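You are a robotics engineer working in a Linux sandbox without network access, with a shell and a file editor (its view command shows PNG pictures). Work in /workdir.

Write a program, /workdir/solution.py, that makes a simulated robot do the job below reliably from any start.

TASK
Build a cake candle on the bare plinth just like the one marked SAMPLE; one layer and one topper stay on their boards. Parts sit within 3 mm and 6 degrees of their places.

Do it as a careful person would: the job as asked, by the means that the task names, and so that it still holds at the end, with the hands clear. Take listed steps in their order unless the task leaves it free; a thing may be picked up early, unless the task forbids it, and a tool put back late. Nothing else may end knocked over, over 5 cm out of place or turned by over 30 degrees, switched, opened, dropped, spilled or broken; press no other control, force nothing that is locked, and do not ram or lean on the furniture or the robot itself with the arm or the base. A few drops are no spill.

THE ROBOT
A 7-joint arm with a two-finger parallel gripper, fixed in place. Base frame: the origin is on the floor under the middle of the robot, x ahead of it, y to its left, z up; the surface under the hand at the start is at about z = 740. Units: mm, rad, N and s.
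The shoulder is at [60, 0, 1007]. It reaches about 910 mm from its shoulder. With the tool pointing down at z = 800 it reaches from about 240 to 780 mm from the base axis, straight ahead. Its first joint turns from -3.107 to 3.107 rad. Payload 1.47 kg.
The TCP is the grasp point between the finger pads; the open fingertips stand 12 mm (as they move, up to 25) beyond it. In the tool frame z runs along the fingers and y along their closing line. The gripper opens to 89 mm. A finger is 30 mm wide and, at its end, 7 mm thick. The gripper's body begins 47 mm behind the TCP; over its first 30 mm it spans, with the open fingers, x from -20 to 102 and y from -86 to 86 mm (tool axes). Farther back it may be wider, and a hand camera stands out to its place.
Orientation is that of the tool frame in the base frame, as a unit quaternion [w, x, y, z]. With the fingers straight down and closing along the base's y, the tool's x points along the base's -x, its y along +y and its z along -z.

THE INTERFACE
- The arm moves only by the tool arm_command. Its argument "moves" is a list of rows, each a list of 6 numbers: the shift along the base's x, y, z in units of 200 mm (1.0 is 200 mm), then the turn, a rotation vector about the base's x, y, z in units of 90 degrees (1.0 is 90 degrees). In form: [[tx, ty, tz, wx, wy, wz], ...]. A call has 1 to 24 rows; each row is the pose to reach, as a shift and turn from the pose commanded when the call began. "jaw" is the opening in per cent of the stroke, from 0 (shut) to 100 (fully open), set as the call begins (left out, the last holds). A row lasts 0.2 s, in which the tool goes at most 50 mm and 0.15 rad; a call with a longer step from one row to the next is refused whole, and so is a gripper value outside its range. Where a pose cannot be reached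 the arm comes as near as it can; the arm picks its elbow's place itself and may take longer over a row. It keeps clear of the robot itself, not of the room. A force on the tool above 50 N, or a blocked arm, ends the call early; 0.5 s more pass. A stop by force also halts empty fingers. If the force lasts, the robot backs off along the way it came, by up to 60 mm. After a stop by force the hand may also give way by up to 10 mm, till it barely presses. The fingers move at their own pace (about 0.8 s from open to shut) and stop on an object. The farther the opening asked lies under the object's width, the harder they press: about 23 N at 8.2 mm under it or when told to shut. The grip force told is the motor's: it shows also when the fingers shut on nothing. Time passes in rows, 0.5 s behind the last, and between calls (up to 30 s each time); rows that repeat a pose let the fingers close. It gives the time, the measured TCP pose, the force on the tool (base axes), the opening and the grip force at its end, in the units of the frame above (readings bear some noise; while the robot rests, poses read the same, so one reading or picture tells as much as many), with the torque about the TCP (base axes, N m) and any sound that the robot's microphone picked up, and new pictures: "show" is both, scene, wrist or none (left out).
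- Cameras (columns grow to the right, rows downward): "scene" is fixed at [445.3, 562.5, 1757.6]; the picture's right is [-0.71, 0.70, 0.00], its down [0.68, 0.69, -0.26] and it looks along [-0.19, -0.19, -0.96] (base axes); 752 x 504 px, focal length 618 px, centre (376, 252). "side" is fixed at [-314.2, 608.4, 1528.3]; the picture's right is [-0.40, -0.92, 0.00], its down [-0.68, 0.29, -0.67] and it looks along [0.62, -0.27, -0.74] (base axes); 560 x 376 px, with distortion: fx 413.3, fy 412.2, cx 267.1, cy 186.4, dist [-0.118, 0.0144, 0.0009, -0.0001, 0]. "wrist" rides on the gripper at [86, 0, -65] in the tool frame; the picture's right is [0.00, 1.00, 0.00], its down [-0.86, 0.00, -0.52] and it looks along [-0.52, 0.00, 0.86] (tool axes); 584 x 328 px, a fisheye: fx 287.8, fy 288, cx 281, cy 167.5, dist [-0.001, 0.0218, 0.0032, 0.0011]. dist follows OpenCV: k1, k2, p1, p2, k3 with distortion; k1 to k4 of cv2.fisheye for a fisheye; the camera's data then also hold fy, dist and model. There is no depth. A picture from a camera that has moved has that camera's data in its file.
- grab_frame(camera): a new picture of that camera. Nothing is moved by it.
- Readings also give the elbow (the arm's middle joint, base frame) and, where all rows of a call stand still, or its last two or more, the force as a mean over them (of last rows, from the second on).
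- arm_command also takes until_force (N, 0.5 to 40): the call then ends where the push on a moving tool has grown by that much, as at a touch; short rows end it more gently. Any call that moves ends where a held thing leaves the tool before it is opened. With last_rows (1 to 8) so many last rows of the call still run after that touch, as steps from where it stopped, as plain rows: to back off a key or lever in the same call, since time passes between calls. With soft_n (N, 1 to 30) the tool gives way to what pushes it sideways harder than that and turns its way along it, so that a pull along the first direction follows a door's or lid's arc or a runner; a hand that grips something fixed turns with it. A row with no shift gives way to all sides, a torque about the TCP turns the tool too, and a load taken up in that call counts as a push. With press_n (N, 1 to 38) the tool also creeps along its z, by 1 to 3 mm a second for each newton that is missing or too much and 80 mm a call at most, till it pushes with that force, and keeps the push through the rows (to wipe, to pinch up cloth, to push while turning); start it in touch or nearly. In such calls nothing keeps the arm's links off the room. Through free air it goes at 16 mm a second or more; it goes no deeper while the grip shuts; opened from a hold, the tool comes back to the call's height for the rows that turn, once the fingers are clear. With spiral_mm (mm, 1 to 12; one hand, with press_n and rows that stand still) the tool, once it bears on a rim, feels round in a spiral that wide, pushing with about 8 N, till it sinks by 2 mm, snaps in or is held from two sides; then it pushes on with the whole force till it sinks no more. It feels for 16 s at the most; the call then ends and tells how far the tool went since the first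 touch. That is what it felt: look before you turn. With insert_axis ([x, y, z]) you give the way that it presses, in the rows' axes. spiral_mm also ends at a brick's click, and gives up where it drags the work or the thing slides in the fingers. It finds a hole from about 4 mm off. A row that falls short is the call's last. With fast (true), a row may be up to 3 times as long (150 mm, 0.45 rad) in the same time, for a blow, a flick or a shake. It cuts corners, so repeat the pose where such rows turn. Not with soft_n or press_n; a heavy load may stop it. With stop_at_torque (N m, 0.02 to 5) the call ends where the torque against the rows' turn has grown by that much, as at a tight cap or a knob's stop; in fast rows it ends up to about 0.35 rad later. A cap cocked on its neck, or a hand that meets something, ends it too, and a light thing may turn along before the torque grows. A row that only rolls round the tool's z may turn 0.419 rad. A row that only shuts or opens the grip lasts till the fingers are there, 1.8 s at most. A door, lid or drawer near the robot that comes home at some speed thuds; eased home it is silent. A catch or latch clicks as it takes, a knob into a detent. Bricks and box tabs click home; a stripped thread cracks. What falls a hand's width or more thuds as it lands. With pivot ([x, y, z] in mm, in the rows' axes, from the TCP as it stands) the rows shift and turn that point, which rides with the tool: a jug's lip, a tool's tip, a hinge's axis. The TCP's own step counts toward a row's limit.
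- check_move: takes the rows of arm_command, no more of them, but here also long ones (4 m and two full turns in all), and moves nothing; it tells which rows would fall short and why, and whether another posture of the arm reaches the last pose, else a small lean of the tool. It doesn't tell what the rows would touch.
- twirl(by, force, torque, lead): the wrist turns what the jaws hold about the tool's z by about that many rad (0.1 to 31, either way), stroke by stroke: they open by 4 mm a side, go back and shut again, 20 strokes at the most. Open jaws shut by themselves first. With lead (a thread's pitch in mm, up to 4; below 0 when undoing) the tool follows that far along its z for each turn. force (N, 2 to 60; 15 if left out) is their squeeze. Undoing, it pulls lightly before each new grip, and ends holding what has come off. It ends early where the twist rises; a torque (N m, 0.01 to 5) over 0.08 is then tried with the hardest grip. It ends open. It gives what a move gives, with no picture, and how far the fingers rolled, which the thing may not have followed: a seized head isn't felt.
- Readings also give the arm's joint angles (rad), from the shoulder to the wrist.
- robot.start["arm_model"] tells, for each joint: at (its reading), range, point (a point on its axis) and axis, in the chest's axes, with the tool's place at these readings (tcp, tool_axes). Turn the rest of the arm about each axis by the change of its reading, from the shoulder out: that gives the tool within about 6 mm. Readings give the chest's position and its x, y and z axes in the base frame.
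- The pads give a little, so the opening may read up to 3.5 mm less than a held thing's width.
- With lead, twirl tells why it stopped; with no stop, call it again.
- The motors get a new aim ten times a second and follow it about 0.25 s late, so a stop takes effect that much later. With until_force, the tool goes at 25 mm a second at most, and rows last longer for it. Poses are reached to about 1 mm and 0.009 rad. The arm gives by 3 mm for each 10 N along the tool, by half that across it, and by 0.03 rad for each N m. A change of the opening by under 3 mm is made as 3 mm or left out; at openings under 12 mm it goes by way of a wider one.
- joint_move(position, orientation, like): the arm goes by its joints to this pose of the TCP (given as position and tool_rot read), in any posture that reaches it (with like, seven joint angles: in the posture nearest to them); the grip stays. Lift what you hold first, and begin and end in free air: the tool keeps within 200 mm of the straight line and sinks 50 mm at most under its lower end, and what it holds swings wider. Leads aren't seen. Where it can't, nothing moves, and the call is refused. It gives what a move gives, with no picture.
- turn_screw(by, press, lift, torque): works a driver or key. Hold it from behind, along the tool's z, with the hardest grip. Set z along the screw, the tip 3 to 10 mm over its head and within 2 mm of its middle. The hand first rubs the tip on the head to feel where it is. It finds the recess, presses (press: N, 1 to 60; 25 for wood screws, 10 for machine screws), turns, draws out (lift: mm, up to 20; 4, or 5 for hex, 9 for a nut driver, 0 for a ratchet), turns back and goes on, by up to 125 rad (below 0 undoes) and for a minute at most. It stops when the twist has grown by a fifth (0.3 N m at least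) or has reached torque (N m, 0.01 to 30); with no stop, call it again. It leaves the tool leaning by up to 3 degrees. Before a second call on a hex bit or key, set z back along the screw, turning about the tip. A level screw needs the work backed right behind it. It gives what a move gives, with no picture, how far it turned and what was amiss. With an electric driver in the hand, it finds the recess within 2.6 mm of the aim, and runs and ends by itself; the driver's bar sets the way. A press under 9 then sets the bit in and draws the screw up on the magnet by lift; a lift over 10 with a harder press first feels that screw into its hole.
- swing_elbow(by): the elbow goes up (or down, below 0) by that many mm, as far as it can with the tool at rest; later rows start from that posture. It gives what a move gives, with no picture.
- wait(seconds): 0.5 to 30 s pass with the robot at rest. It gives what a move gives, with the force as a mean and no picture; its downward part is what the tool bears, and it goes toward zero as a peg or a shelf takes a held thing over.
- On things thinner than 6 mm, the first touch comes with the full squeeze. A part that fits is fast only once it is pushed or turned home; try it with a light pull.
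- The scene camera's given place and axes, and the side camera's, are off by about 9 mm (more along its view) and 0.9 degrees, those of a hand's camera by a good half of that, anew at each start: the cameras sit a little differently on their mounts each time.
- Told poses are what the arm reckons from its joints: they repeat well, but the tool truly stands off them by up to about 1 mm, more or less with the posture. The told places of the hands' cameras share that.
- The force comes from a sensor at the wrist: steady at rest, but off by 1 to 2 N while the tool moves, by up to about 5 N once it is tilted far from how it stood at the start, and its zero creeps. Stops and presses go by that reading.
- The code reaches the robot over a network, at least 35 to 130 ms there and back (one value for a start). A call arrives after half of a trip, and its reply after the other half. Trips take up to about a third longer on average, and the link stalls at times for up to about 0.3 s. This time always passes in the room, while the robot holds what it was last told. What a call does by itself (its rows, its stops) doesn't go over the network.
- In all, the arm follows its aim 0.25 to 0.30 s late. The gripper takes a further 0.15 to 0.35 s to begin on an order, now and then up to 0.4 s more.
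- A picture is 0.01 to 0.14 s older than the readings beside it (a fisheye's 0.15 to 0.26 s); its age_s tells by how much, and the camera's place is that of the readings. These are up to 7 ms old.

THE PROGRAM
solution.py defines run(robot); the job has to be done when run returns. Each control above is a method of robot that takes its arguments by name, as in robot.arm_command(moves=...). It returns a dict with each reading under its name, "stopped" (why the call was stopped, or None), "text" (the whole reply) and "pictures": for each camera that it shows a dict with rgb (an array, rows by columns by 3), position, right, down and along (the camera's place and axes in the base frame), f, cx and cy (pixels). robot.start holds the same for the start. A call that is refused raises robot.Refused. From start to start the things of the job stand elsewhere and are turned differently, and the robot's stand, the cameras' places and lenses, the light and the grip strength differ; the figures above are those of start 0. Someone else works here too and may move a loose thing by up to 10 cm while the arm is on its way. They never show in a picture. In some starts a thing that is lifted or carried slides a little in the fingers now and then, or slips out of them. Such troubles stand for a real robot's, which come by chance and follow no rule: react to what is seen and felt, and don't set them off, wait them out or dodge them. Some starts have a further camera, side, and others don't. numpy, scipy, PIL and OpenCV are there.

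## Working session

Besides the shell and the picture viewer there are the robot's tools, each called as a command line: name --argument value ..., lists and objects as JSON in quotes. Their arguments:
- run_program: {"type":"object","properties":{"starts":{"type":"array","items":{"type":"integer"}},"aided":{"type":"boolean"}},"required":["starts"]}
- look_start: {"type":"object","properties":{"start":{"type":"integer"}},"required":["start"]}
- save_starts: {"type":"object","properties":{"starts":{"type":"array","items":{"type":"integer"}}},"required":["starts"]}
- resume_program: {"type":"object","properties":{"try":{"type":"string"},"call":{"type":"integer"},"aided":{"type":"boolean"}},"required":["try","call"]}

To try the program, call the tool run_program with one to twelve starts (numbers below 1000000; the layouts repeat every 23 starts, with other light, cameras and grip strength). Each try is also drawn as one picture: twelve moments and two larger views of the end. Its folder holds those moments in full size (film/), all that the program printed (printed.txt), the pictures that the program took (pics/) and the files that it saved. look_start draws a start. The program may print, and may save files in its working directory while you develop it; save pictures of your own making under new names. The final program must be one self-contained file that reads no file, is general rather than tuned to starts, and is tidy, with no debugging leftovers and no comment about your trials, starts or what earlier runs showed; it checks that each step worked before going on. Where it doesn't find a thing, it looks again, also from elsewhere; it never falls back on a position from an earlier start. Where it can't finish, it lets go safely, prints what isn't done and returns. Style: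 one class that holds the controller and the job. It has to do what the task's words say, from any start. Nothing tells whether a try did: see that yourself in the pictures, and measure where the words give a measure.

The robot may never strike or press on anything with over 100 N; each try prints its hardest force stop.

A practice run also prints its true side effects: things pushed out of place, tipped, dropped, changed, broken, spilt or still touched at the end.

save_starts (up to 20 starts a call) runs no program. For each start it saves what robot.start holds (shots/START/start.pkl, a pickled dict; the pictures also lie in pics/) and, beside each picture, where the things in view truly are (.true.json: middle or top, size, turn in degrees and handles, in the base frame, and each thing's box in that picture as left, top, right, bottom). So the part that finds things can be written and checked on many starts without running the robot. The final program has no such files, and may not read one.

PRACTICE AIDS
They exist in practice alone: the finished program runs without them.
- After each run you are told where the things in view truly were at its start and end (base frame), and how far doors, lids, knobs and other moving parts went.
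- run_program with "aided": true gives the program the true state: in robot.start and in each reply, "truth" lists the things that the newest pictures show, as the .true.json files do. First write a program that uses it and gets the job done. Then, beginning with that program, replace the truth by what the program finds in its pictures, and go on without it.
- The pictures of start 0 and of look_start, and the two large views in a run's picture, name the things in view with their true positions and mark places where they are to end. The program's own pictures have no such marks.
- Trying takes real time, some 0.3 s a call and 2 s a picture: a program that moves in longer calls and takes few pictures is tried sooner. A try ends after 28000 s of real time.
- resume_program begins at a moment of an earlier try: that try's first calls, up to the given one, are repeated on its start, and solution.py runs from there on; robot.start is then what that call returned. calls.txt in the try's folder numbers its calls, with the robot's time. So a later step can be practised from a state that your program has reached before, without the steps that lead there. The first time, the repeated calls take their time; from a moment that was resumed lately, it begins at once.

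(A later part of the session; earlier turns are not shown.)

```bash
cd /workdir && cat src/s5.py src/s6.py
```

```text
    # ---------------------------------------------------------------- the scene

    def find_boards(self, points, colours):
        """The poses of the two wooden boards in a map, at the middle of their undersides."""
        wood, boards = likeness(colours, "wood") > 0.4, []
        for _ in range(2):
            score, top = self.find_slab(points, wood, BOARD, 14)
            if score > 0.45:
                boards.append(shift(*top[:2, 3], self.table) @ turn(z=heading(top)))
            wood &= (np.abs(apply(np.linalg.inv(top), points)) > BOARD / 2 + 10).any(-1)
        return boards

    @staticmethod
    def find_bare_table(points, colours):
        """A search tree of the places in a map that have nothing but table round them."""
        plain = (np.linalg.norm(colours[..., 1:], axis=-1) < 0.06) & (colours[..., 0] > -0.6)
        room = ndimage.distance_transform_edt(ndimage.median_filter(plain, 5)) * MAP_STEP
        return spatial.cKDTree(points[room > 20][:, :2])

    def find_sample(self, views):
        """The top face's pose and the pegged toppers of a finished cake, or None."""
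        height = self.table + PLINTH[2] + LAYER_COUNT * LAYER[2]
        seen = [(kind, points[0]) for view in views for kind in PEGGED
                for points in self.sightings(kind, view, height + 11)[:3]]
        length, best = np.ptp(PEG_HOLES), (7, None)
        for (first_kind, first), (last_kind, last) in itertools.combinations(seen, 2):
            x, y, _ = last - first
            for kind, middle in seen if abs(np.hypot(x, y) - length) < best[0] else ():
                error = np.hypot(np.hypot(x, y) - length, np.linalg.norm(middle - (first + last) / 2))
                if error < best[0] and len({kind, first_kind, last_kind}) == 3:
                    top = shift(*middle[:2], height) @ turn(z=np.arctan2(y, x))
                    best = error, (top, [kind, first_kind, last_kind])
        return best[1]

    def read_stripes(self, view, top):
        """The kinds of a cake's layers from the bottom up, read off its side; None if unclear."""
        side = np.sign(apply(np.linalg.inv(top), self.eye(view))[1]) * LAYER[1] / 2
        levels = (np.arange(LAYER_COUNT) + 0.5 - LAYER_COUNT) * LAYER[2]
        known, readings = np.array([COLOURS[kind][1:] for kind in LAYERS]), []
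        for lift in range(-5, 6):
            face = grid(np.linspace(-45, 45, 19), [side], levels + lift)[:, 0]
            tints = np.median(np.nan_to_num(self.colours(view, apply(top, face))), 0)[:, None, 1:]
            errors = np.linalg.norm(tints - known, axis=-1)
            rows, columns = optimize.linear_sum_assignment(errors ** 2)
            readings.append((errors[rows, columns].mean(), [LAYERS[index] for index in columns]))
        error, kinds = min(readings)
        self.dbg = round(error, 3)
        return kinds if error < 0.15 else None

    def find_parts(self, kind, views):
        """The loose parts of one kind on and around the boards, with their rough poses."""
        clouds = [apply(board, slab(BOARD)) for board in self.boards] + self.cake_clouds()
        area = outline(np.concatenate(clouds))
        height = self.table + BOARD[2] + key_points(kind)[0, 2]
        seen = [(np.linalg.norm(points.mean(0) - self.eye(view)), points) for view in views
                for points in self.sightings(kind, view, height)[:1 if kind in LAYERS else 4]
                if distance_to(area, points) < 130]
        groups = []
        for _, points in sorted(seen, key=lambda sighting: sighting[0]):
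            near = [group for group in groups if np.linalg.norm((group[0] - points).mean(0)) < 22]
            if near:
                near[0].append(points)
            else:
                groups.append([points])
        self.dbg2 += [(kind, [len(g) for g in groups])]
        parts = []
        for points, *_ in sorted(groups, key=len, reverse=True):
            x, y, _ = points[-1] - points[0]
            frame = shift(*points.mean(0) - key_points(kind).mean(0)) @ turn(z=np.arctan2(y, x))
            parts.append(Record(kind=kind, pose=frame, dropped=False))
        return parts

    def track_plinth(self, views):
        """Finds the plinth again by the pattern of its granite; tells whether that worked."""
        def search(top, slack, yaws, step):
            pattern = cv2.resize(self.granite, None, fx=0.5 / step, fy=0.5 / step,
                                 interpolation=cv2.INTER_AREA)
            size, best = (np.array(pattern.shape) - 1) * step + 2 * slack, (0, None)
            for view, yaw in itertools.product(views, np.radians(yaws)):
                seen = np.clip(self.texture(view, top @ turn(z=yaw), size, step), -0.25, 0.25)
                score = cv2.matchTemplate(seen, pattern, cv2.TM_CCORR) / np.sum(pattern ** 2)
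                if score.max() > best[0] and peak(score) is not None:
                    best = score.max(), top @ turn(z=yaw) @ shift(*peak(score) * step - slack)
            return best

        for slack, yaws in ((12, np.arange(-3, 3.1, 1.5)), (130, np.arange(-45, 45.1, 1.5))):
            _, top = search(self.plinth, slack, yaws, 1.0)
            score, top = search(top, 3, np.arange(-1, 1.1, 0.25), 0.5) if top is not None else (0, top)
            self.dbg = round(score, 3), slack
            if score > 0.1:
                self.plinth = top
                return True
        return False

    def cake_clouds(self, wicks=True):
        """Convex clouds of points for the plinth, its wicks and the parts on it."""
        wick = slab(np.array([3, 3, WICK_LENGTH]))
        clouds = [slab(PLINTH, PLINTH[2])] + [wick + (along, 0, 0) for along in WICKS if wicks]
        clouds += [apply(step.seats[0], shape(step.kind)) for step in self.steps if step.done]
        return [apply(self.plinth, cloud) for cloud in clouds]

    def sample_clouds(self):
        cake = slab(np.r_[LAYER[:2], WICK_LENGTH])
        return [apply(self.sample, cloud) for cloud in (slab(PLINTH, PLINTH[2]), cake)]

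    def relief(self, margin, ignored, wicks=True):
        """A function that gives the height of what stands within a margin of points' places."""
        clouds = self.cake_clouds(wicks) + self.sample_clouds()
        clouds += [apply(board, slab(BOARD)) for board in self.boards]
        clouds += [apply(part.pose, shape(part.kind)) for part in self.parts if part is not ignored]
        heights, corner = np.full((2800, 2800), self.table, np.float32), self.shoulder[:2] - 1400
        for cloud in sorted(clouds, key=lambda cloud: cloud[:, 2].max()):
            rim = (outline(cloud) - corner + circle(12)[:, :2] * margin).reshape(-1, 2)
            cv2.fillConvexPoly(heights, np.int32(outline(rim).round()), cloud[:, 2].max())
        return lambda points: heights[tuple(np.int32(points[:, :2] - corner + 0.5).T[::-1])]

    # ---------------------------------------------------------------- looking around

    def survey(self, wide):
        """Views straight down over the area that the room's fixed camera watches."""
        scene = self.robot.start["pictures"]["scene"]
        along = np.array(scene["along"])
        middle = self.bearing(scene["position"] + along * (self.table - scene["position"][2]) / along[2])
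        radii, bearings = SURVEYS[wide]
        views = []
        for row, radius in enumerate(radii):
            for bearing in middle + np.array(bearings[::(-1) ** row]):
                spot = np.r_[self.shoulder[:2], self.table] + radius * direction(bearing)
                views.append(self.without(self.look(spot + 310 * UP, [spot])))
        return views

    def study_plinth(self, survey):
        """Locates the bare plinth and calibrates the camera on it; tells whether that worked."""
        score, top = self.find_plinth(survey)
        if score < 0.35:
            return False
        centre, views = top[:3, 3], []
        for swing, back, aside, height in PLINTH_VIEWS:
            bearing = self.bearing(centre) + swing
            eye = centre + apply(turn(z=bearing), (back, aside, height))
            views.append(self.look(eye, [centre], bearing))
        top = self.calibrate(views + survey, top)
        self.plinth = None if top is None else self.find_wicks(views, top)
        if self.plinth is None:
            return False
        self.table = self.plinth[2, 3] - PLINTH[2]
        patterns = [self.texture(view, self.plinth, PLINTH[:2] - 8, 0.5) for view in views]
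        self.granite = np.clip(np.median(patterns, 0), -0.25, 0.25)
        return True

    def study_sample(self):
        """Reads the sample from beside it, and lists the steps that copy it."""
        cake = apply(self.sample, slab(LAYER * (1, 1, LAYER_COUNT + 2)))
        near = -np.sign(self.sample[:3, 1] @ direction(self.bearing(self.sample[:3, 3])))
        for aside in (150 * near, -150 * near, 190 * near, 110 * near):
            view = self.look(apply(self.sample, (0, aside, 230)), cake)
            seen = self.find_sample([view])
            layers = seen and self.read_stripes(view, seen[0])
            if layers:
                break
        else:
            raise Setback("the sample could not be read")
        top, toppers = seen
        way = 1 if top[:3, 0] @ self.plinth[:3, 0] > 0 else -1
        places = [(kind, 0, level) for level, kind in enumerate(layers)]
        places += [(kind, way * along, LAYER_COUNT) for kind, along in zip(toppers, PEG_HOLES)]
        places += [("swirl", along, LAYER_COUNT) for along in WICKS]
        self.steps = [Record(kind=kind, done=False,
                             seats=[shift(along, 0, level * LAYER[2]) @ spin for spin in spins(kind)])
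                      for kind, along, level in places]
        print("The sample, from the bottom up:", ", ".join(layers + toppers))

    def take_stock(self, wanted=None):
        """Finds where everything stands; looks again from elsewhere while something is missing."""
        views = []
        for wide in (False, True):
            views += self.survey(wide)
            if self.granite is None:
                self.table_colour = np.nanmedian(
                    [view.image[20:170:4, 100:-100:4] for view in views[3:]], (0, 1, 2))
            if not (self.study_plinth(views) if self.granite is None else self.track_plinth(views)):
                missing = "the plinth"
                continue
            others = [self.without(view, *self.cake_clouds()) for view in views]
            chart = self.mosaic(views, self.table + BOARD[2] / 2)
            boards, sample = self.find_boards(*chart), self.find_sample(others)
            if len(boards) < 2 or sample is None:
                missing = "the sample" if sample is None else "a board"
                continue
            self.boards, self.bare = boards, self.find_bare_table(*chart)
            self.sample = sample[0] @ shift(z=-LAYER_COUNT * LAYER[2])
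            self.list_parts([self.without(view, np.concatenate(self.sample_clouds()))
                             for view in others])
            if wanted is None or any(part.kind == wanted for part in self.parts):
                return
            missing = f"the {wanted} part"
        raise Setback(f"{missing} was not found")

    def list_parts(self, views):
        """Renews the list of loose parts; those that the views don't show stay as last known."""
        known, self.parts = self.parts, []
        for kind in LAYERS + PEGGED + ("swirl",):
            count = len(WICKS) if kind == "swirl" else 1
            count -= sum(step.done and step.kind == kind for step in self.steps)
            found = self.find_parts(kind, views)
            found += [part for part in known if part.kind == kind
                      and all(gap(part.pose, other.pose) > 22 for other in found)]
            self.parts += found[:count]

    def inspect(self, part):
        """Measures a part from two views above its supposed place; tells whether it is there."""
        kind, keys = part.kind, apply(part.pose, key_points(part.kind))
        middle = keys.mean(0)
        aside = 70 * direction(self.bearing(middle) + np.pi / 2)
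        views = [self.look(middle + side * aside + 215 * UP, keys) for side in (-1, 1)]
        if gap(part.pose, self.plinth) < 100 and not self.track_plinth(views):
            raise Setback("the plinth is no longer where it was")
        twins = [apply(self.plinth @ step.seats[0], shape(kind) * 1.2)
                 for step in self.steps if step.done and step.kind == kind]
        views = [self.without(view, np.concatenate(self.sample_clouds()), *twins) for view in views]
        seen = [self.sightings(kind, view, middle[2])[:1 if kind in LAYERS else 4] for view in views]
        results = []
        for pair in [(keys, keys), *itertools.product(*seen)]:
            centres = np.mean(pair, 1)
            place = self.triangulate(views, centres)
            if np.linalg.norm(place - middle) < 130 and np.linalg.norm(np.diff(centres, axis=0)) < 70:
                frame, quality = (self.measure_layer(kind, views, pair) if kind in LAYERS else
                                  self.measure_topper(kind, views, pair, part.pose))
                self.note("measured", kind, round(quality, 2), self.dbg, frame[:3, 3].round(1))
                if quality > 0.55:
                    results.append((quality - gap(frame, part.pose) / 300, frame))
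        if not results:
            self.forget(part)
            return False
        part.pose, part.dropped = max(results, key=lambda result: result[0])[1], False
        self.settle(part)
        return True

    def forget(self, part):
        self.parts = [other for other in self.parts if other is not part]

    def settle(self, part):
        """Corrects a part's measured height to that of the surface that it evidently rests on."""
        points = apply(part.pose, shape(part.kind))
        ground = self.relief(0, part, wicks=False)(points).max()
        levels = [points[:, 2].min()] + [part.pose[2, 3]] * bool(tilt(part.pose) < 0.01)
        error = min(np.subtract(levels, ground), key=abs)
        if abs(error) < 4.5:
            part.pose = shift(z=-error) @ part.pose

    def still_there(self, part):
        """Checks from close by that a part has not been moved since it was measured."""
        view = self.without(self.photograph())
        level = np.c_[part.pose[:2, :3], np.zeros((2, 3))]
        frame, quality = self.fit(part.kind, [view], part.pose, level)
        self.note("close", part.kind, round(quality, 2), (frame - part.pose)[:3, 3].round(1))
        return quality > 0.35 and gap(frame, part.pose) < 4
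```

```bash
cd /workdir && cat src/s7.py src/s8.py; cat build.py rec.py dev.py
```

```text
    # ---------------------------------------------------------------- planning

    def headroom(self, part):
        """A function that tells how far a tool pose must rise to clear all but this part."""
        reliefs = self.relief(1.5, part), self.relief(7, part)

        def lift(tool, openings, allowed=0.0):
            needed = 0.0
            for points, relief, spare in zip(hand_points(*openings), reliefs, (1.4, 4)):
                points = apply(tool, points)
                needed = max(needed, (relief(points) - points[:, 2]).max() + spare)
                if needed > allowed:
                    return None
            return needed
        return lift

    def placing(self, hold, sites, start, lift):
        """The tool pose that leaves the part at one of the sites, and how far the part then slides."""
        kind = hold.part.kind
        slide = 24 if kind in LAYERS else 3 if kind in PEGGED else 15
        goals = [site @ hold.grasp for site in sites]
        for goal in sorted(goals, key=lambda goal: turn_between(goal, start) + gap(goal, start) / 200):
            rise = lift(goal, (hold.width, hold.width + RELEASE_PLAY), slide)
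            if rise is not None:
                goal = shift(z=rise) @ goal
                if all(self.solve(way) is not None for way in (goal, self.raised(goal, hold))):
                    return goal, rise
        return None

    def plan(self, part, sites):
        """A hold by which the part can be both taken and left at one of the sites; or None."""
        lift, outward = self.headroom(part), hand_axes(self.bearing(part.pose[:3, 3]), 0)
        frames = [part.pose @ spin for spin in spins(part.kind)]
        for play, (width, grasp) in itertools.product((PICK_PLAY, RELEASE_PLAY), grips(part.kind)):
            tools = [frame @ grasp for frame in frames]
            tools = [tool for tool in tools if tool[2, 2] < -0.7 and abs(tool[2, 1]) < 0.55]
            for tool in sorted(tools, key=lambda t: turn_between(t, outward) + 9 * abs(t[2, 1])):
                up = UP - tool[:3, 1] * tool[2, 1]
                above = shift(*APPROACH * up) @ tool
                if (lift(tool, (width, width + play)) is not None
                        and all(self.solve(way) is not None for way in (above, tool))):
                    hold = Record(part=part, width=width, play=play, grasp=grasp, taken=tool,
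                                  above=above)
                    if self.placing(hold, sites, tool, lift):
                        return hold
                    break
        return None

    def free_sites(self, part, lean):
        """Poses in which the part, leaning so far, would rest on bare table well within reach."""
        relief, points, sites = self.relief(22, part), shape(part.kind), []
        rest = shift(z=self.table - apply(turn(x=lean), points)[:, 2].min()) @ turn(x=lean)
        spots = np.unique((self.bare.data / 20).round() * 20, axis=0)
        radii = np.linalg.norm(spots - self.shoulder[:2], axis=1)
        spots = spots[(380 < radii) & (radii < 680)]
        for spot in sorted(spots, key=lambda spot: np.linalg.norm(spot - part.pose[:2, 3])):
            for angle in np.radians(range(0, 360, 30)):
                site = shift(*spot) @ turn(z=angle) @ rest
                cloud = apply(site, points[::7])
                if (len(sites) < 400 and relief(cloud).max() < self.table + 1
                        and self.bare.query(cloud[:, :2])[0].max() < MAP_STEP):
                    sites.append(site)
        return sites

    # ---------------------------------------------------------------- handling

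    def pick(self, part, sites):
        """Takes a part up so that it can be left at one of the sites; False if there is no way."""
        hold = self.plan(part, sites)
        if hold is None:
            return False
        self.note("pick", part.kind, hold.grasp[:3, 3].round(1), round(np.pi - tilt(hold.grasp), 2))
        self.travel(hold.above, hold.width + hold.play)
        if not self.still_there(part):
            raise Setback(f"the {part.kind} part has been moved")
        if self.move(hold.taken, pace=8, until_force=TOUCH) > 3:
            raise Setback(f"something is in the way at the {part.kind} part")
        self.set_opening(0)
        if abs(self.state["gripper_width"] - hold.width) > 4:
            self.set_opening(hold.width + hold.play)
            raise Setback(f"the {part.kind} part was not gripped properly")
        self.held = hold
        if self.move(hold.above, pace=20, settle=0) > 5:
            raise Setback(f"the {part.kind} part did not come free")
        return True

    def lower(self, goal, slide=0.0, force=TOUCH):
        """Lowers the held part till it touches; tells how far above the goal that was."""
        self.move(goal if slide else shift(z=-2) @ goal, pace=8, until_force=force)
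        return self.tool[2, 3] - goal[2, 3]

    def release(self):
        hold, self.held = self.held, None
        self.set_opening(hold.width + RELEASE_PLAY)
        self.rise()

    def put_on_cake(self, seats):
        """Threads or plugs the held part into one of these seats, given in the plinth's frame."""
        def placing():
            sites = [self.plinth @ seat for seat in seats]
            found = self.placing(hold, sites, self.tool, self.headroom(hold.part))
            if found is None:
                raise Setback(f"the {kind} part cannot be brought to its place")
            return found

        hold, kind = self.held, self.held.part.kind
        goal, _ = placing()
        self.watch_plinth(goal)
        goal, slide = placing()
        self.travel(self.raised(goal))
        short = self.lower(goal, slide)
        self.note("lowered", kind, round(short, 1), round(slide, 1))
        if kind in PEGGED and short > 2:
            short = self.lower(goal, slide, 2 * TOUCH)
            self.note("pushed", round(short, 1))
        if kind not in LAYERS and short > 7:
            self.command([self.tool] * 2, press_n=10, spiral_mm=5, insert_axis=[0, 0, -1])
            short = self.lower(pose(goal[:3, :3], [*self.tool[:2, 3], goal[2, 3]]), slide)
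            self.note("spiral", round(short, 1))
        if short > (7 if kind in PEGGED else 12):
            raise Setback(f"the {kind} part did not go down to its seat")
        hold.part.pose = goal @ np.linalg.inv(hold.grasp)
        hold.part.pose[2, 3] -= slide
        self.release()

    def watch_plinth(self, goal):
        """Checks the plinth's place from beside the goal, where the held part doesn't hide it."""
        over = self.raised(goal)
        upright = hand_axes(heading(over @ turn(y=-np.pi / 4)), 0) if over[2, 2] > -0.85 else over
        sides = [115 * side * upright[:3, 1] for side in (-1, 1)]
        for aside in sorted(sides, key=lambda aside: gap(shift(*aside) @ over, self.tool)):
            beside = pose(upright[:3, :3], over[:3, 3] + aside)
            self.travel(self.within_reach(self.raised(beside)))
            found = self.track_plinth([self.photograph()])
            self.note("plinth", self.dbg, self.plinth[:2, 3].round(1))
            if found:
                return
        raise Setback("the plinth is no longer where it was")

    def set_aside(self, part, lean=0.0):
        """Moves a part to a free place on the table; False if there is no way."""
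        sites = self.free_sites(part, lean)
        if not self.pick(part, sites):
            return False
        goal, slide = self.placing(self.held, sites, self.held.taken, self.headroom(part))
        self.travel(shift(z=20) @ goal)
        if self.lower(goal, slide) > 8:
            raise Setback(f"something is in the way of the {part.kind} part")
        part.pose = shift(z=-slide) @ goal @ np.linalg.inv(self.held.grasp)
        self.release()
        return True

    def clear(self, cloud, part):
        """Sets aside another part of the cake that lies in or beside this cloud, if there is one."""
        needed, area = [step.kind for step in self.steps if not step.done], outline(cloud)
        for other in self.parts:
            if (other is not part and other.kind in needed
                    and distance_to(area, apply(other.pose, shape(other.kind))) < 18):
                if not (self.inspect(other) and self.set_aside(other)):
                    raise Setback(f"the {other.kind} part is in the way")
                return True
        return False

    def make_room(self, part):
        """Sets aside what hems a part in, or slides a layer that is too far away into reach."""
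        outward = direction(self.bearing(part.pose[:3, 3]))
        away, way = part.pose[:3, 1] * np.sign(part.pose[:3, 1] @ outward), 0
        while part.kind in LAYERS and way < 150 and self.solve(
                shift(*(8 - way) * away + 70 * UP) @ part.pose @ turn(x=np.pi)) is None:
            way += 5
        cloud = apply(part.pose, shape(part.kind))
        if not self.clear(np.r_[cloud, cloud - way * away], part):
            if not way:
                raise Setback(f"the {part.kind} part cannot be gripped")
            self.slide_in(part, away, way)

    def slide_in(self, part, away, way):
        """Hooks the open fingers behind a layer and draws it so far towards the arm."""
        opening, lift = 60, self.headroom(None)
        for pitch, behind in itertools.product(np.arange(0.3, 0.75, 0.05), range(28, 42, 2)):
            hook = hand_axes(np.arctan2(away[1], away[0]), pitch) @ shift(15, 0, -fingertip(opening))
            hook = shift(*part.pose[:3, 3] + behind * away + 4 * UP) @ hook
            above = shift(z=APPROACH) @ hook
            if (lift(shift(*-1.5 * away) @ hook, (opening,)) is not None
                    and all(self.solve(goal) is not None for goal in (above, hook))):
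                break
        else:
            raise Setback(f"the {part.kind} part is out of reach")
        self.note("hook", round(pitch, 2), behind, way)
        self.travel(above, opening)
        if self.move(hook, pace=8, until_force=TOUCH) > 3:
            raise Setback(f"something is in the way behind the {part.kind} part")
        play = behind - LAYER[1] / 2 - 8 * np.tan(pitch)
        short = self.move(shift(*-(way + play) * away) @ hook, pace=8, until_force=TOUCH)
        part.pose = shift(*(short - way) * away) @ part.pose
        self.move(shift(*4 * away + 15 * UP) @ self.tool, settle=0)

    def let_go(self):
        """Puts what the hand holds back where it was taken, and lifts the hand clear."""
        if self.held:
            self.travel(self.held.above)
            self.lower(self.held.taken)
            self.release()
        self.rise()

    # ---------------------------------------------------------------- the job

    def is_seated(self, part, step):
        seat = self.plinth @ step.seats[0]
        x, y, z = apply(np.linalg.inv(seat), part.pose[:3, 3])
        turned = min(turn_between(seat @ spin, part.pose) for spin in spins(part.kind))
        self.note("seat", part.kind, np.round([x, y, z, np.degrees(turned)], 1))
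        turned = turned if len(step.seats) == 2 else tilt(part.pose)
        return np.hypot(x, y) < PLACE_ERROR and abs(z) < PLACE_ERROR and turned < TURN_ERROR

    def advance(self, part, step):
        """Brings a part to its seat, or else into a state from which that will be easier."""
        choices = [step.seats]
        fallen = tilt(part.pose) > 0.6
        if fallen and part.kind in PEGGED:
            taken = [other.seats[0][0, 3] for other in self.steps[LAYER_COUNT:] if other.done]
            choices.append([shift(along, 0, LAYER_COUNT * LAYER[2]) @ spin
                            for along in PEG_HOLES if along not in taken for spin in spins("swirl")])
        for seats in choices:
            if self.pick(part, [self.plinth @ seat for seat in seats]):
                return self.put_on_cake(seats)
        leans = [0.0] + [np.pi / 2] * bool(tilt(part.pose) > 2)
        if not any(self.set_aside(part, lean) for lean in leans):
            self.make_room(part)

    def fetch(self, kind):
        """The nearest loose part of a kind, freshly measured."""
        for part in self.parts:
            if part.dropped and part.kind != kind:
                self.inspect(part)
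        for again in (False, True):
            if again:
                self.take_stock(kind)
            parts = [part for part in self.parts if part.kind == kind]
            for part in sorted(parts, key=lambda part: gap(part.pose, self.tool)):
                if self.inspect(part):
                    return part
        raise Setback(f"the {kind} part was not found")

    def work_on(self, step):
        """One round of looking and handling; tells whether the step's part is seen in its seat."""
        part = self.fetch(step.kind)
        if self.is_seated(part, step):
            self.forget(part)
            step.done = True
        elif not self.clear(apply(self.plinth, slab(LAYER)), part):
            self.advance(part, step)
        return step.done

    def prepare(self):
        self.take_stock()
        self.study_sample()
        return True

    def persist(self, task, tries):
        """Repeats a task till it reports success, looking round afresh after two setbacks."""
        setbacks = 0
        for _ in range(tries):
            try:
                self.let_go()
                if setbacks > 1 and self.steps:
                    setbacks = 0
                    self.take_stock()
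                if task():
                    return True
            except (Setback, self.robot.Refused) as setback:
                print(f"Setback: {setback}.")
                setbacks += 1
        return False

    def build(self):
        if self.persist(self.prepare, 3):
            for step in self.steps:
                if not self.persist(functools.partial(self.work_on, step), TRIES):
                    break
        self.persist(lambda: True, 3)
        left = [step.kind for step in self.steps if not step.done]
        if not self.steps:
            print("Not done: the sample was not read, so nothing was built.")
        elif left:
            print(f"Not done: these parts are not in place: {', '.join(left)}.")
        else:
            print("The cake candle is finished.")

    def note(self, *words):
        pass


def run(robot):
    CakeBuilder(robot).build()
import sys,glob
parts=sorted(glob.glob('src/s[0-9].py'))
core=''.join(open(p).read() for p in parts)
open('core.py','w').write(core)
extra=''.join(open(f).read() for f in sys.argv[1:])
open('solution.py','w').write(core+extra)


import pickle as _pk
class Rec:
    """dev: records every call"""
    def __init__(s, robot):
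        s.r=robot; s.start=robot.start; s.Refused=robot.Refused; s.tag=''; s.log=[dict(call='start',args={},tag='',reply=robot.start)]
    def __getattr__(s, name):
        f=getattr(s.r,name)
        def g(**k):
            try: r=f(**k)
            except s.Refused as e:
                s.log.append(dict(call=name,args=k,tag=s.tag,refused=str(e),reply={})); raise
            s.log.append(dict(call=name,args=k,tag=s.tag,reply=r)); return r
        return g
    def save(s): _pk.dump(s.log,open('log.pkl','wb'))


import traceback as _tb, time as _time
class Dev(CakeBuilder):
    def note(self, *words):
        self.robot.notes.append('%4d %s' % (len(self.robot.log)-1, ' '.join(str(np.round(w,2).tolist()) if isinstance(w,np.ndarray) else str(w) for w in words).replace('np.float64','').replace('np.float32','')))
        self.robot.log[-1].setdefault('after',[]).append(self.robot.notes[-1])
    def photograph(self):
        v=super().photograph()
        self.robot.log[-1]['mem']=_pk.dumps({k:getattr(self,k) for k in('mount','table','table_colour','plinth','sample','boards','parts','steps','held','bare')})
        return v
def run(robot):
    r=Rec(robot); r.notes=[]; b=Dev(r); t=_time.process_time()
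    try: b.build()
    except Exception: print(_tb.format_exc()[-700:])
    finally:
        r.log[0]['granite']=b.granite; r.save(); open('notes.txt','w').write('\n'.join(r.notes)+'\n')
        print('t',b.state['time'],'cpu',round(_time.process_time()-t),'calls',len(r.log))
```

```bash
cd /workdir && python3 build.py rec.py dev.py && ls runs | tail -5; nproc; df -h . | tail -1
```

```text
011_start121
012_start142
012_start149
012_start155
012_start158
2
/dev/vda        252G  3.0G   79G   4% /
```

run_program --starts '[165,178,181,162,169,170]'

```text
start 165: the program ran to its end; ended at 486 s after 286 calls; force stops 0; side effects: none; picture: runs/013_start165/film.png
truly, at the start (base frame, mm): cake plinth middle [493.0, 521.0, 791.0], turned 33.0 degrees; brown wax layer middle [700.0, 385.0, 758.0], turned -49.0 degrees; pink wax layer middle [579.0, 280.0, 758.0], turned -49.0 degrees; yellow wax layer middle [217.0, 655.0, 758.0], turned -56.0 degrees; cream wax layer middle [639.0, 333.0, 758.0], turned -49.0 degrees; white wax layer middle [284.0, 700.0, 758.0], turned -56.0 degrees; cream swirl middle [163.0, 618.0, 761.0], turned -56.0 degrees; cream swirl middle [529.0, 237.0, 761.0], turned -49.0 degrees; wax macaron middle [563.0, 198.0, 756.0], turned -49.0 degrees; wax heart middle [495.0, 276.0, 759.0], turned -49.0 degrees; wax strawberry middle [133.0, 661.0, 759.0], turned -56.0 degrees; macaron layer board middle [614.0, 311.0, 751.0], turned -49.0 degrees
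truly, at the end (base frame, mm): cake plinth middle [493.0, 521.0, 791.0], turned 33.0 degrees; brown wax layer middle [493.0, 520.0, 762.0], turned 33.0 degrees; pink wax layer middle [493.0, 521.0, 774.0], turned 33.0 degrees; yellow wax layer middle [493.0, 522.0, 786.0], turned -147.0 degrees; cream wax layer middle [494.0, 521.0, 798.0], turned -147.0 degrees; white wax layer middle [493.0, 521.0, 810.0], turned -147.0 degrees; cream swirl middle [472.0, 507.0, 825.0], turned -97.0 degrees; cream swirl middle [515.0, 535.0, 825.0], turned -46.0 degrees; wax macaron middle [450.0, 493.0, 820.0], turned -46.0 degrees; wax heart middle [493.0, 521.0, 823.0], turned 34.0 degrees; wax strawberry middle [537.0, 550.0, 823.0], turned 22.0 degrees; sample cake candle middle [646.0, 623.0, 791.0], turned -38.0 degrees; green wax layer middle [350.0, 744.0, 758.0], turned -56.0 degrees; strawberry layer board middle [256.0, 680.0, 751.0], turned -56.0 degrees; wax blueberry middle [192.0, 574.0, 756.0], turned -56.0 degrees; macaron layer board middle [613.0, 311.0, 751.0], turned -49.0 degrees
The sample, from the bottom up: brown, pink, yellow, cream, white, heart, strawberry, macaron
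The cake candle is finished.
t 485.5 cpu 53 calls 287

start 178: the program ran to its end; ended at 593 s after 342 calls; force stops 0; side effects: none; picture: runs/013_start178/film.png
truly, at the start (base frame, mm): cake plinth middle [418.0, 517.0, 791.0], turned -47.0 degrees; brown wax layer middle [723.0, 425.0, 758.0], turned -46.0 degrees; pink wax layer middle [607.0, 315.0, 758.0], turned -46.0 degrees; yellow wax layer middle [256.0, 660.0, 758.0], turned -46.0 degrees; cream wax layer middle [665.0, 370.0, 758.0], turned -46.0 degrees; white wax layer middle [314.0, 716.0, 758.0], turned -46.0 degrees; cream swirl middle [209.0, 615.0, 761.0], turned -46.0 degrees; cream swirl middle [560.0, 269.0, 761.0], turned -46.0 degrees; wax macaron middle [595.0, 231.0, 756.0], turned -46.0 degrees; wax heart middle [501.0, 241.0, 756.0], turned -54.0 degrees; wax strawberry middle [173.0, 653.0, 759.0], turned -46.0 degrees; wax blueberry middle [245.0, 577.0, 756.0], turned -46.0 degrees; macaron layer board middle [640.0, 346.0, 751.0], turned -46.0 degrees; sample cake candle middle [572.0, 632.0, 791.0], turned -35.0 degrees; strawberry layer board middle [290.0, 692.0, 751.0], turned -46.0 degrees
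truly, at the end (base frame, mm): cake plinth middle [418.0, 517.0, 791.0], turned -47.0 degrees; brown wax layer middle [418.0, 517.0, 762.0], turned -48.0 degrees; pink wax layer middle [418.0, 517.0, 774.0], turned -47.0 degrees; yellow wax layer middle [418.0, 518.0, 786.0], turned -47.0 degrees; cream wax layer middle [418.0, 518.0, 798.0], turned -47.0 degrees; white wax layer middle [418.0, 517.0, 810.0], turned -47.0 degrees; cream swirl middle [436.0, 498.0, 825.0], turned 30.0 degrees; cream swirl middle [401.0, 536.0, 825.0], turned -123.0 degrees; wax macaron middle [383.0, 556.0, 820.0], turned -96.0 degrees; wax heart middle [418.0, 517.0, 823.0], turned -46.0 degrees; wax strawberry middle [454.0, 479.0, 823.0], turned -18.0 degrees; wax blueberry middle [245.0, 577.0, 756.0], turned -46.0 degrees; strawberry layer board middle [290.0, 692.0, 751.0], turned -46.0 degrees; green wax layer middle [372.0, 771.0, 758.0], turned -46.0 degrees; sample cake candle middle [572.0, 632.0, 791.0], turned -35.0 degrees; macaron layer board middle [640.0, 346.0, 751.0], turned -46.0 degrees
The sample, from the bottom up: brown, pink, yellow, cream, white, heart, strawberry, macaron
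Setback: the brown part slipped out of the fingers.
Setback: the yellow part slipped out of the fingers.
The cake candle is finished.
t 593.3 cpu 68 calls 343

start 181: the program ran to its end; ended at 444 s after 269 calls; force stops 0; side effects: none; picture: runs/013_start181/film.png
truly, at the start (base frame, mm): cake plinth middle [425.0, 519.0, 791.0], turned 19.0 degrees; brown wax layer middle [610.0, 455.0, 758.0], turned -44.0 degrees; pink wax layer middle [499.0, 340.0, 758.0], turned -44.0 degrees; yellow wax layer middle [183.0, 680.0, 758.0], turned -33.0 degrees; cream wax layer middle [555.0, 398.0, 758.0], turned -44.0 degrees; white wax layer middle [227.0, 747.0, 758.0], turned -33.0 degrees; cream swirl middle [147.0, 624.0, 761.0], turned -33.0 degrees; cream swirl middle [454.0, 292.0, 761.0], turned -44.0 degrees; wax macaron middle [491.0, 256.0, 756.0], turned -44.0 degrees; wax heart middle [416.0, 328.0, 759.0], turned -44.0 degrees; wax strawberry middle [103.0, 653.0, 759.0], turned -33.0 degrees; wax blueberry middle [190.0, 596.0, 756.0], turned -33.0 degrees
truly, at the end (base frame, mm): cake plinth middle [425.0, 519.0, 791.0], turned 19.0 degrees; brown wax layer middle [425.0, 518.0, 762.0], turned 19.0 degrees; pink wax layer middle [424.0, 518.0, 774.0], turned 19.0 degrees; yellow wax layer middle [425.0, 519.0, 786.0], turned 19.0 degrees; cream wax layer middle [425.0, 519.0, 798.0], turned 20.0 degrees; white wax layer middle [426.0, 519.0, 810.0], turned 19.0 degrees; cream swirl middle [401.0, 511.0, 825.0], turned -92.0 degrees; cream swirl middle [450.0, 527.0, 825.0], turned -48.0 degrees; wax macaron middle [376.0, 502.0, 820.0], turned -40.0 degrees; wax heart middle [426.0, 519.0, 823.0], turned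 20.0 degrees; wax strawberry middle [475.0, 535.0, 823.0], turned -74.0 degrees; wax blueberry middle [191.0, 596.0, 756.0], turned -33.0 degrees; macaron layer board middle [531.0, 372.0, 751.0], turned -44.0 degrees; sample cake candle middle [537.0, 727.0, 791.0], turned -62.0 degrees; strawberry layer board middle [208.0, 718.0, 751.0], turned -33.0 degrees; green wax layer middle [271.0, 813.0, 758.0], turned -33.0 degrees
The sample, from the bottom up: brown, pink, yellow, cream, white, heart, strawberry, macaron
The cake candle is finished.
t 443.5 cpu 48 calls 270

start 162: the program ran to its end; ended at 448 s after 260 calls; force stops 0; side effects: none; picture: runs/013_start162/film.png
truly, at the start (base frame, mm): cake plinth middle [453.0, 558.0, 791.0], turned -151.0 degrees; brown wax layer middle [622.0, 425.0, 758.0], turned -40.0 degrees; pink wax layer middle [519.0, 303.0, 758.0], turned -40.0 degrees; yellow wax layer middle [232.0, 658.0, 758.0], turned -50.0 degrees; cream wax layer middle [571.0, 364.0, 758.0], turned -40.0 degrees; white wax layer middle [293.0, 710.0, 758.0], turned -50.0 degrees; cream swirl middle [181.0, 616.0, 761.0], turned -50.0 degrees; cream swirl middle [477.0, 252.0, 761.0], turned -40.0 degrees; wax macaron middle [516.0, 219.0, 756.0], turned -40.0 degrees; wax heart middle [437.0, 286.0, 759.0], turned -40.0 degrees; wax strawberry middle [148.0, 656.0, 759.0], turned -50.0 degrees; macaron layer board middle [549.0, 338.0, 751.0], turned -40.0 degrees
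truly, at the end (base frame, mm): cake plinth middle [453.0, 558.0, 791.0], turned -151.0 degrees; brown wax layer middle [453.0, 558.0, 762.0], turned 30.0 degrees; pink wax layer middle [453.0, 558.0, 774.0], turned 29.0 degrees; yellow wax layer middle [453.0, 559.0, 786.0], turned -151.0 degrees; cream wax layer middle [453.0, 558.0, 798.0], turned 29.0 degrees; white wax layer middle [453.0, 558.0, 810.0], turned -150.0 degrees; cream swirl middle [431.0, 546.0, 825.0], turned -92.0 degrees; cream swirl middle [475.0, 571.0, 825.0], turned -40.0 degrees; wax macaron middle [498.0, 584.0, 820.0], turned 110.0 degrees; wax heart middle [453.0, 558.0, 823.0], turned 30.0 degrees; wax strawberry middle [408.0, 533.0, 823.0], turned -65.0 degrees; wax blueberry middle [215.0, 576.0, 756.0], turned -50.0 degrees; strawberry layer board middle [267.0, 688.0, 751.0], turned -50.0 degrees; green wax layer middle [355.0, 761.0, 758.0], turned -50.0 degrees; sample cake candle middle [597.0, 674.0, 791.0], turned -65.0 degrees; macaron layer board middle [549.0, 338.0, 751.0], turned -40.0 degrees
The sample, from the bottom up: brown, pink, yellow, cream, white, heart, strawberry, macaron
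The cake candle is finished.
t 447.4 cpu 47 calls 261

start 169: the program ran to its end; ended at 428 s after 260 calls; force stops 0; side effects: none; picture: runs/013_start169/film.png
truly, at the start (base frame, mm): cake plinth middle [477.0, 427.0, 791.0], turned 50.0 degrees; brown wax layer middle [737.0, 243.0, 758.0], turned -54.0 degrees; pink wax layer middle [607.0, 150.0, 758.0], turned -54.0 degrees; yellow wax layer middle [233.0, 534.0, 758.0], turned -31.0 degrees; cream wax layer middle [672.0, 196.0, 758.0], turned -54.0 degrees; white wax layer middle [274.0, 602.0, 758.0], turned -31.0 degrees; cream swirl middle [199.0, 477.0, 761.0], turned -31.0 degrees; cream swirl middle [553.0, 111.0, 761.0], turned -54.0 degrees; wax macaron middle [584.0, 69.0, 756.0], turned -54.0 degrees; wax heart middle [523.0, 153.0, 759.0], turned -54.0 degrees; wax strawberry middle [155.0, 504.0, 759.0], turned -31.0 degrees; wax blueberry middle [244.0, 450.0, 756.0], turned -31.0 degrees; sample cake candle middle [634.0, 484.0, 791.0], turned -47.0 degrees; macaron layer board middle [644.0, 177.0, 751.0], turned -54.0 degrees; strawberry layer board middle [257.0, 573.0, 751.0], turned -31.0 degrees
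truly, at the end (base frame, mm): cake plinth middle [477.0, 427.0, 791.0], turned 50.0 degrees; brown wax layer middle [477.0, 427.0, 762.0], turned 50.0 degrees; pink wax layer middle [477.0, 428.0, 774.0], turned 50.0 degrees; yellow wax layer middle [477.0, 428.0, 786.0], turned -130.0 degrees; cream wax layer middle [477.0, 427.0, 798.0], turned 51.0 degrees; white wax layer middle [477.0, 427.0, 810.0], turned -130.0 degrees; cream swirl middle [460.0, 407.0, 825.0], turned -60.0 degrees; cream swirl middle [494.0, 447.0, 825.0], turned -18.0 degrees; wax macaron middle [511.0, 467.0, 820.0], turned -49.0 degrees; wax heart middle [477.0, 427.0, 823.0], turned 50.0 degrees; wax strawberry middle [442.0, 388.0, 823.0], turned -26.0 degrees; wax blueberry middle [244.0, 450.0, 756.0], turned -31.0 degrees; sample cake candle middle [634.0, 484.0, 791.0], turned -47.0 degrees; strawberry layer board middle [257.0, 573.0, 751.0], turned -31.0 degrees; green wax layer middle [316.0, 671.0, 758.0], turned -31.0 degrees; macaron layer board middle [644.0, 177.0, 751.0], turned -54.0 degrees
The sample, from the bottom up: brown, pink, yellow, cream, white, heart, strawberry, macaron
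The cake candle is finished.
t 427.9 cpu 44 calls 261

start 170: the program ran to its end; ended at 1676 s after 793 calls; force stops 0; side effects: none; picture: runs/013_start170/film.png
truly, at the start (base frame, mm): cake plinth middle [475.0, 438.0, 791.0], turned -46.0 degrees; brown wax layer middle [709.0, 310.0, 758.0], turned -46.0 degrees; pink wax layer middle [593.0, 200.0, 758.0], turned -46.0 degrees; yellow wax layer middle [218.0, 548.0, 758.0], turned -58.0 degrees; cream wax layer middle [651.0, 255.0, 758.0], turned -46.0 degrees; white wax layer middle [287.0, 590.0, 758.0], turned -58.0 degrees; cream swirl middle [162.0, 514.0, 761.0], turned -58.0 degrees; cream swirl middle [545.0, 154.0, 761.0], turned -46.0 degrees; wax macaron middle [581.0, 117.0, 756.0], turned -46.0 degrees; wax heart middle [510.0, 192.0, 759.0], turned -46.0 degrees; wax strawberry middle [135.0, 558.0, 759.0], turned -58.0 degrees; wax blueberry middle [189.0, 470.0, 756.0], turned -58.0 degrees; strawberry layer board middle [258.0, 572.0, 751.0], turned -58.0 degrees; green wax layer middle [355.0, 632.0, 758.0], turned -58.0 degrees
truly, at the end (base frame, mm): cake plinth middle [475.0, 438.0, 791.0], turned -46.0 degrees; brown wax layer middle [474.0, 439.0, 762.0], turned -47.0 degrees; pink wax layer middle [475.0, 438.0, 774.0], turned -46.0 degrees; yellow wax layer middle [475.0, 439.0, 786.0], turned -47.0 degrees; cream wax layer middle [475.0, 439.0, 798.0], turned -47.0 degrees; white wax layer middle [462.0, 428.0, 829.0], turned -47.0 degrees; cream swirl middle [162.0, 514.0, 761.0], turned -58.0 degrees; cream swirl middle [545.0, 154.0, 761.0], turned -46.0 degrees; wax macaron middle [581.0, 117.0, 756.0], turned -46.0 degrees;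 wax heart middle [510.0, 192.0, 759.0], turned -46.0 degrees; wax strawberry middle [135.0, 558.0, 759.0], turned -58.0 degrees; wax blueberry middle [189.0, 470.0, 756.0], turned -58.0 degrees; strawberry layer board middle [258.0, 572.0, 751.0], turned -58.0 degrees
The sample, from the bottom up: brown, pink, yellow, cream, white, heart, strawberry, macaron
Setback: the white part slipped out of the fingers.
Setback: the white part was not found.
Setback: the white part was not found.
Setback: the white part was not found.
Setback: the white part was not found.
Setback: the white part was not found.
Setback: the white part was not found.
Setback: the white part was not found.
Setback: the white part was not found.
Setback: the white part was not found.
Setback: the white part was not found.
Setback: the white part was not found.
Not done: these parts are not in place: white, heart, strawberry, macaron, swirl, swirl.
t 1675.4 cpu 636 calls 794
```

```bash
cd /workdir && cat runs/013_start170/notes.txt | head -90; ls runs/013_start170/ runs/013_start170/film; cat lg.py data.py mont.py
```

```text
  46 measured brown 0.83 ((0.83), (0.83), 2) [709.9, 308.1, 752.7]
  46 seat brown [-254.2, -81.4, -4.0, 0.1]
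  46 pick brown [-15.0, 0.0, 24.1] 0.0
  49 close brown 0.74 [-0.4, 1.1, 0.0]
  55 plinth ((1.001), 12) [475.8, 437.5]
  57 lowered brown -0.1 19.9
  63 measured brown 0.86 ((0.86), (0.86), 1) [475.4, 437.5, 756.7]
  63 measured brown 0.86 ((0.86), (0.86), 1) [475.4, 437.5, 756.7]
  63 seat brown [0.9, 0.2, -0.0, 0.2]
  67 measured pink 0.89 ((0.89), (0.89), 3) [593.9, 198.4, 753.9]
  67 measured pink 0.89 ((0.89), (0.89), 3) [593.9, 198.4, 753.9]
  67 seat pink [-254.4, 78.1, -16.0, 0.1]
  67 pick pink [0.0, 0.0, 24.1] 0.0
  70 close pink 0.88 [-0.5, 0.5, 0.0]
  76 plinth ((0.315), 12) [476.3, 437.3]
  78 lowered pink -0.9 7.9
  84 measured pink 0.88 ((0.88), (0.88), 0) [475.8, 437.2, 769.2]
  84 measured pink 0.88 ((0.88), (0.88), 0) [475.8, 437.2, 769.2]
  84 seat pink [0.1, 0.4, -0.0, 0.5]
  88 measured yellow 0.84 ((0.84), (0.85), 1) [219.8, 547.8, 754.8]
  88 measured yellow 0.84 ((0.84), (0.85), 1) [219.8, 547.8, 754.8]
  88 seat yellow [256.2, 110.7, -28.0, 12.1]
  88 pick yellow [0.0, 0.0, 24.1] 0.0
  91 close yellow 0.79 [0.5, -0.2, 0.0]
  97 plinth ((0.266), 12) [476.1, 437.6]
  99 lowered yellow 0.6 0.0
 106 measured yellow 0.85 ((0.85), (0.85), 2) [475.9, 438.6, 781.5]
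 106 measured yellow 0.85 ((0.85), (0.85), 2) [475.9, 438.6, 781.5]
 106 seat yellow [0.7, -0.8, -0.0, 0.8]
 110 measured cream 0.88 ((0.88), (0.89), 3) [651.9, 253.2, 753.3]
 110 measured cream 0.88 ((0.88), (0.89), 3) [651.9, 253.2, 753.3]
 110 seat cream [-255.0, -0.5, -40.0, 0.2]
 110 pick cream [0.0, 0.0, 24.1] 0.0
 113 close cream 0.85 [-0.9, 1.6, 0.0]
 119 plinth ((0.238), 12) [476.0, 437.9]
 121 lowered cream 7.6 0.0
 127 measured cream 0.87 ((0.87), (0.87), 0) [476.2, 437.9, 792.0]
 127 measured cream 0.87 ((0.87), (0.87), 0) [476.2, 437.9, 792.0]
 127 seat cream [0.5, -0.3, -0.0, 0.0]
 131 measured white 0.86 ((0.86), (0.86), 1) [288.2, 589.2, 753.4]
 131 measured white 0.86 ((0.86), (0.86), 0) [288.2, 589.2, 753.4]
 131 seat white [239.6, 32.7, -52.0, 12.0]
 131 pick white [0.0, 0.0, 24.1] 0.0
 134 close white 0.81 [-0.1, 0.3, 0.0]
 140 plinth ((0.265), 12) [475.8, 437.3]
 145 measured white 0.16 ((0.16), (0.16), 27) [476.2, 439.4, 743.9]
runs/013_start170/:
calls.txt
film
film.png
log.pkl
notes.txt
pics
printed.txt
solution.py

runs/013_start170/film:
00_0s.png
01_36s.png
02_105s.png
03_152s.png
04_213s.png
05_298s.png
06_502s.png
07_742s.png
08_1018s.png
09_1192s.png
10_1408s.png
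11_1676s.png
import pickle,sys,numpy as np,glob
L=pickle.load(open(glob.glob('runs/*'+sys.argv[1]+'/log.pkl')[-1],'rb'))
for a in sys.argv[2:]:
    lo,hi=(map(int,a.split('-')) if '-' in a else (int(a),int(a)))
    for i in range(lo,min(hi+1,len(L))):
        e=L[i]; r=e['reply']; k={n:(len(v) if n=='moves' else v) for n,v in e['args'].items()}
        extra=[l for l in r.get('text','').split('\n') if l and l.split(':')[0] not in('time','position','tool_rot','contact_force','moment','gripper_width','grasp_force','joint angles','elbow','chest position','chest axes') and not l.startswith('joints allow') and 'picture' not in l]
        print(i,e['call'][:5],k,r.get('position',''),r.get('contact_force',''),r.get('gripper_width',''),np.round(r.get('joint angles',[]),1).tolist(),e.get('refused',''),*[x[:260] for x in extra])
import pickle,glob,importlib,numpy as np,cv2,time
from core import *
from mont import mont
np.set_printoptions(suppress=True,precision=2,linewidth=170)
class Fake:
    class Refused(Exception): pass
    def grab_frame(s,camera): return s.reply
def load(run,cls=CakeBuilder):
    L=pickle.load(open(glob.glob(f'runs/{run}/log.pkl')[0],'rb'))
    f=Fake(); f.start=L[0]['reply']; b=cls(f); V=[]; K={}
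    for i,e in enumerate(L):
        r=e['reply']
        if 'tool_rot' in r: b.state=r
        for t in r.get('truth',[]):
            n=t['name']
            if n=='cream swirl':
                n=next((k for k in K if k.startswith('sw') and np.linalg.norm(np.subtract(K[k]['centre'],t['centre']))<150),'sw%d'%sum(k.startswith('sw') for k in K))
            K[n]=t
        if e['call']=='grab_frame':
            f.reply=r; v=b.photograph(); v.tag=e['tag']; v.rgb=r['pictures']['wrist']['rgb']; v.truth=dict(K); v.raw=r.get('truth',[]); v.call=i; v.state=b.state; V.append(v)
    return b,V,K
def rgb(c):
    l,a,bb=np.moveaxis(np.nan_to_num(c,nan=-3),-1,0); g=l-(a+bb)/3
    return np.clip(np.exp(np.stack([g+a,g,g+bb],-1))*150,0,255).astype(np.uint8)
def err(P,t,dz=0):
    return np.r_[P[:3,3]+[0,0,dz]-t['centre'],(np.degrees(heading(P))-t['yaw']+90)%180-90]
R9=sorted(p[5:] for p in glob.glob('runs/009_*'))
def prep(run,verbose=False,cls=CakeBuilder):
    b,V,K=load(run,cls); S=[v for v in V if v.tag=='survey']; t=time.time()
    b.table_colour=np.median(np.concatenate([v.image[40:210:4,100:-100:4].reshape(-1,3) for v in S]),0)
    import os
    if os.path.exists(f'runs/{run}/cal.pkl') and not verbose:
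        b.mount,b.plinth=pickle.load(open(f'runs/{run}/cal.pkl','rb')); b.table=b.plinth[2,3]-16; return b,V,K
    sc,P=b.find_plinth(S); m0=b.mount; C=[v for v in V if v.tag=='calib']
    T=b.calibrate(C+S,P); W=b.find_wicks(C,T); d=offset(m0,b.mount)
    if verbose: print(run[-3:],np.round(sc,2),err(P,K['cake plinth'],35).round(),d[0].round(1),np.degrees(d[1]).round(1),np.round(b.dbg,2),err(W,K['cake plinth'],35),round(time.time()-t,1))
    b.plinth=W; b.table=W[2,3]-16; pickle.dump((b.mount,W),open(f'runs/{run}/cal.pkl','wb'))
    return b,V,K
R10=sorted(p[5:] for p in glob.glob('runs/010_*'))
def crop(b,v,c,span=50,res=0.3,axis=None):
    eye=(v.tool@b.mount)[:3,3]; d=(c-eye)/np.linalg.norm(c-eye); u=(v.tool@b.mount)[:3,0]; u=u-d*(u@d); u/=np.linalg.norm(u); w=np.cross(d,u)
    g=grid(np.arange(-span/2,span/2,res),np.arange(-span/2,span/2,res)); return rgb(b.colours(v,c+g[...,:1]*w+g[...,1:]*u))
def dropped(V):
    for i,v in enumerate(V):
        if v.tag.startswith('drop0:'):
            n=v.tag[6:]; name='cream swirl' if n[:2]=='sw' else n
            if i+2>=len(V) or not V[i+1].tag.startswith('drop:'): continue
            mid=np.mean([(w.tool[:3,3]+40*direction(heading(w.tool))) for w in V[i+1:i+3]],0)
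            t=min([t for t in V[i+2].raw if t['name']==name],key=lambda t:np.linalg.norm((t['centre']-mid)[:2]))
            yield name,t,V[i+1:i+3]
def recall(run,call,cls=CakeBuilder):
    """builder with the memory it had at the last picture up to this call, and all views"""
    run=glob.glob('runs/*'+run)[-1][5:]; b,V,K=load(run,cls); L=pickle.load(open(f'runs/{run}/log.pkl','rb'))
    i=max(i for i,e in enumerate(L[:call+1]) if 'mem' in e)
    for k,v in pickle.loads(L[i]['mem']).items(): setattr(b,k,v)
    b.granite=L[0].get('granite'); b.state=[e['reply'] for e in L[:call+1] if 'tool_rot' in e['reply']][-1]; b.note=print
    return b,{v.call:v for v in V},L
import pickle,cv2,numpy as np,sys
def mont(ims,cols,name,scale=1):
    h=max(i.shape[0] for i in ims);w=max(i.shape[1] for i in ims)
    rows=(len(ims)+cols-1)//cols
    o=np.zeros((rows*h,cols*w,3),np.uint8)
    for k,i in enumerate(ims):
        o[k//cols*h:k//cols*h+i.shape[0],k%cols*w:k%cols*w+i.shape[1]]=i
    if scale!=1:o=cv2.resize(o,None,fx=scale,fy=scale,interpolation=cv2.INTER_CUBIC if scale>1 else cv2.INTER_AREA)
    cv2.imwrite(name,o[:,:,::-1])
```

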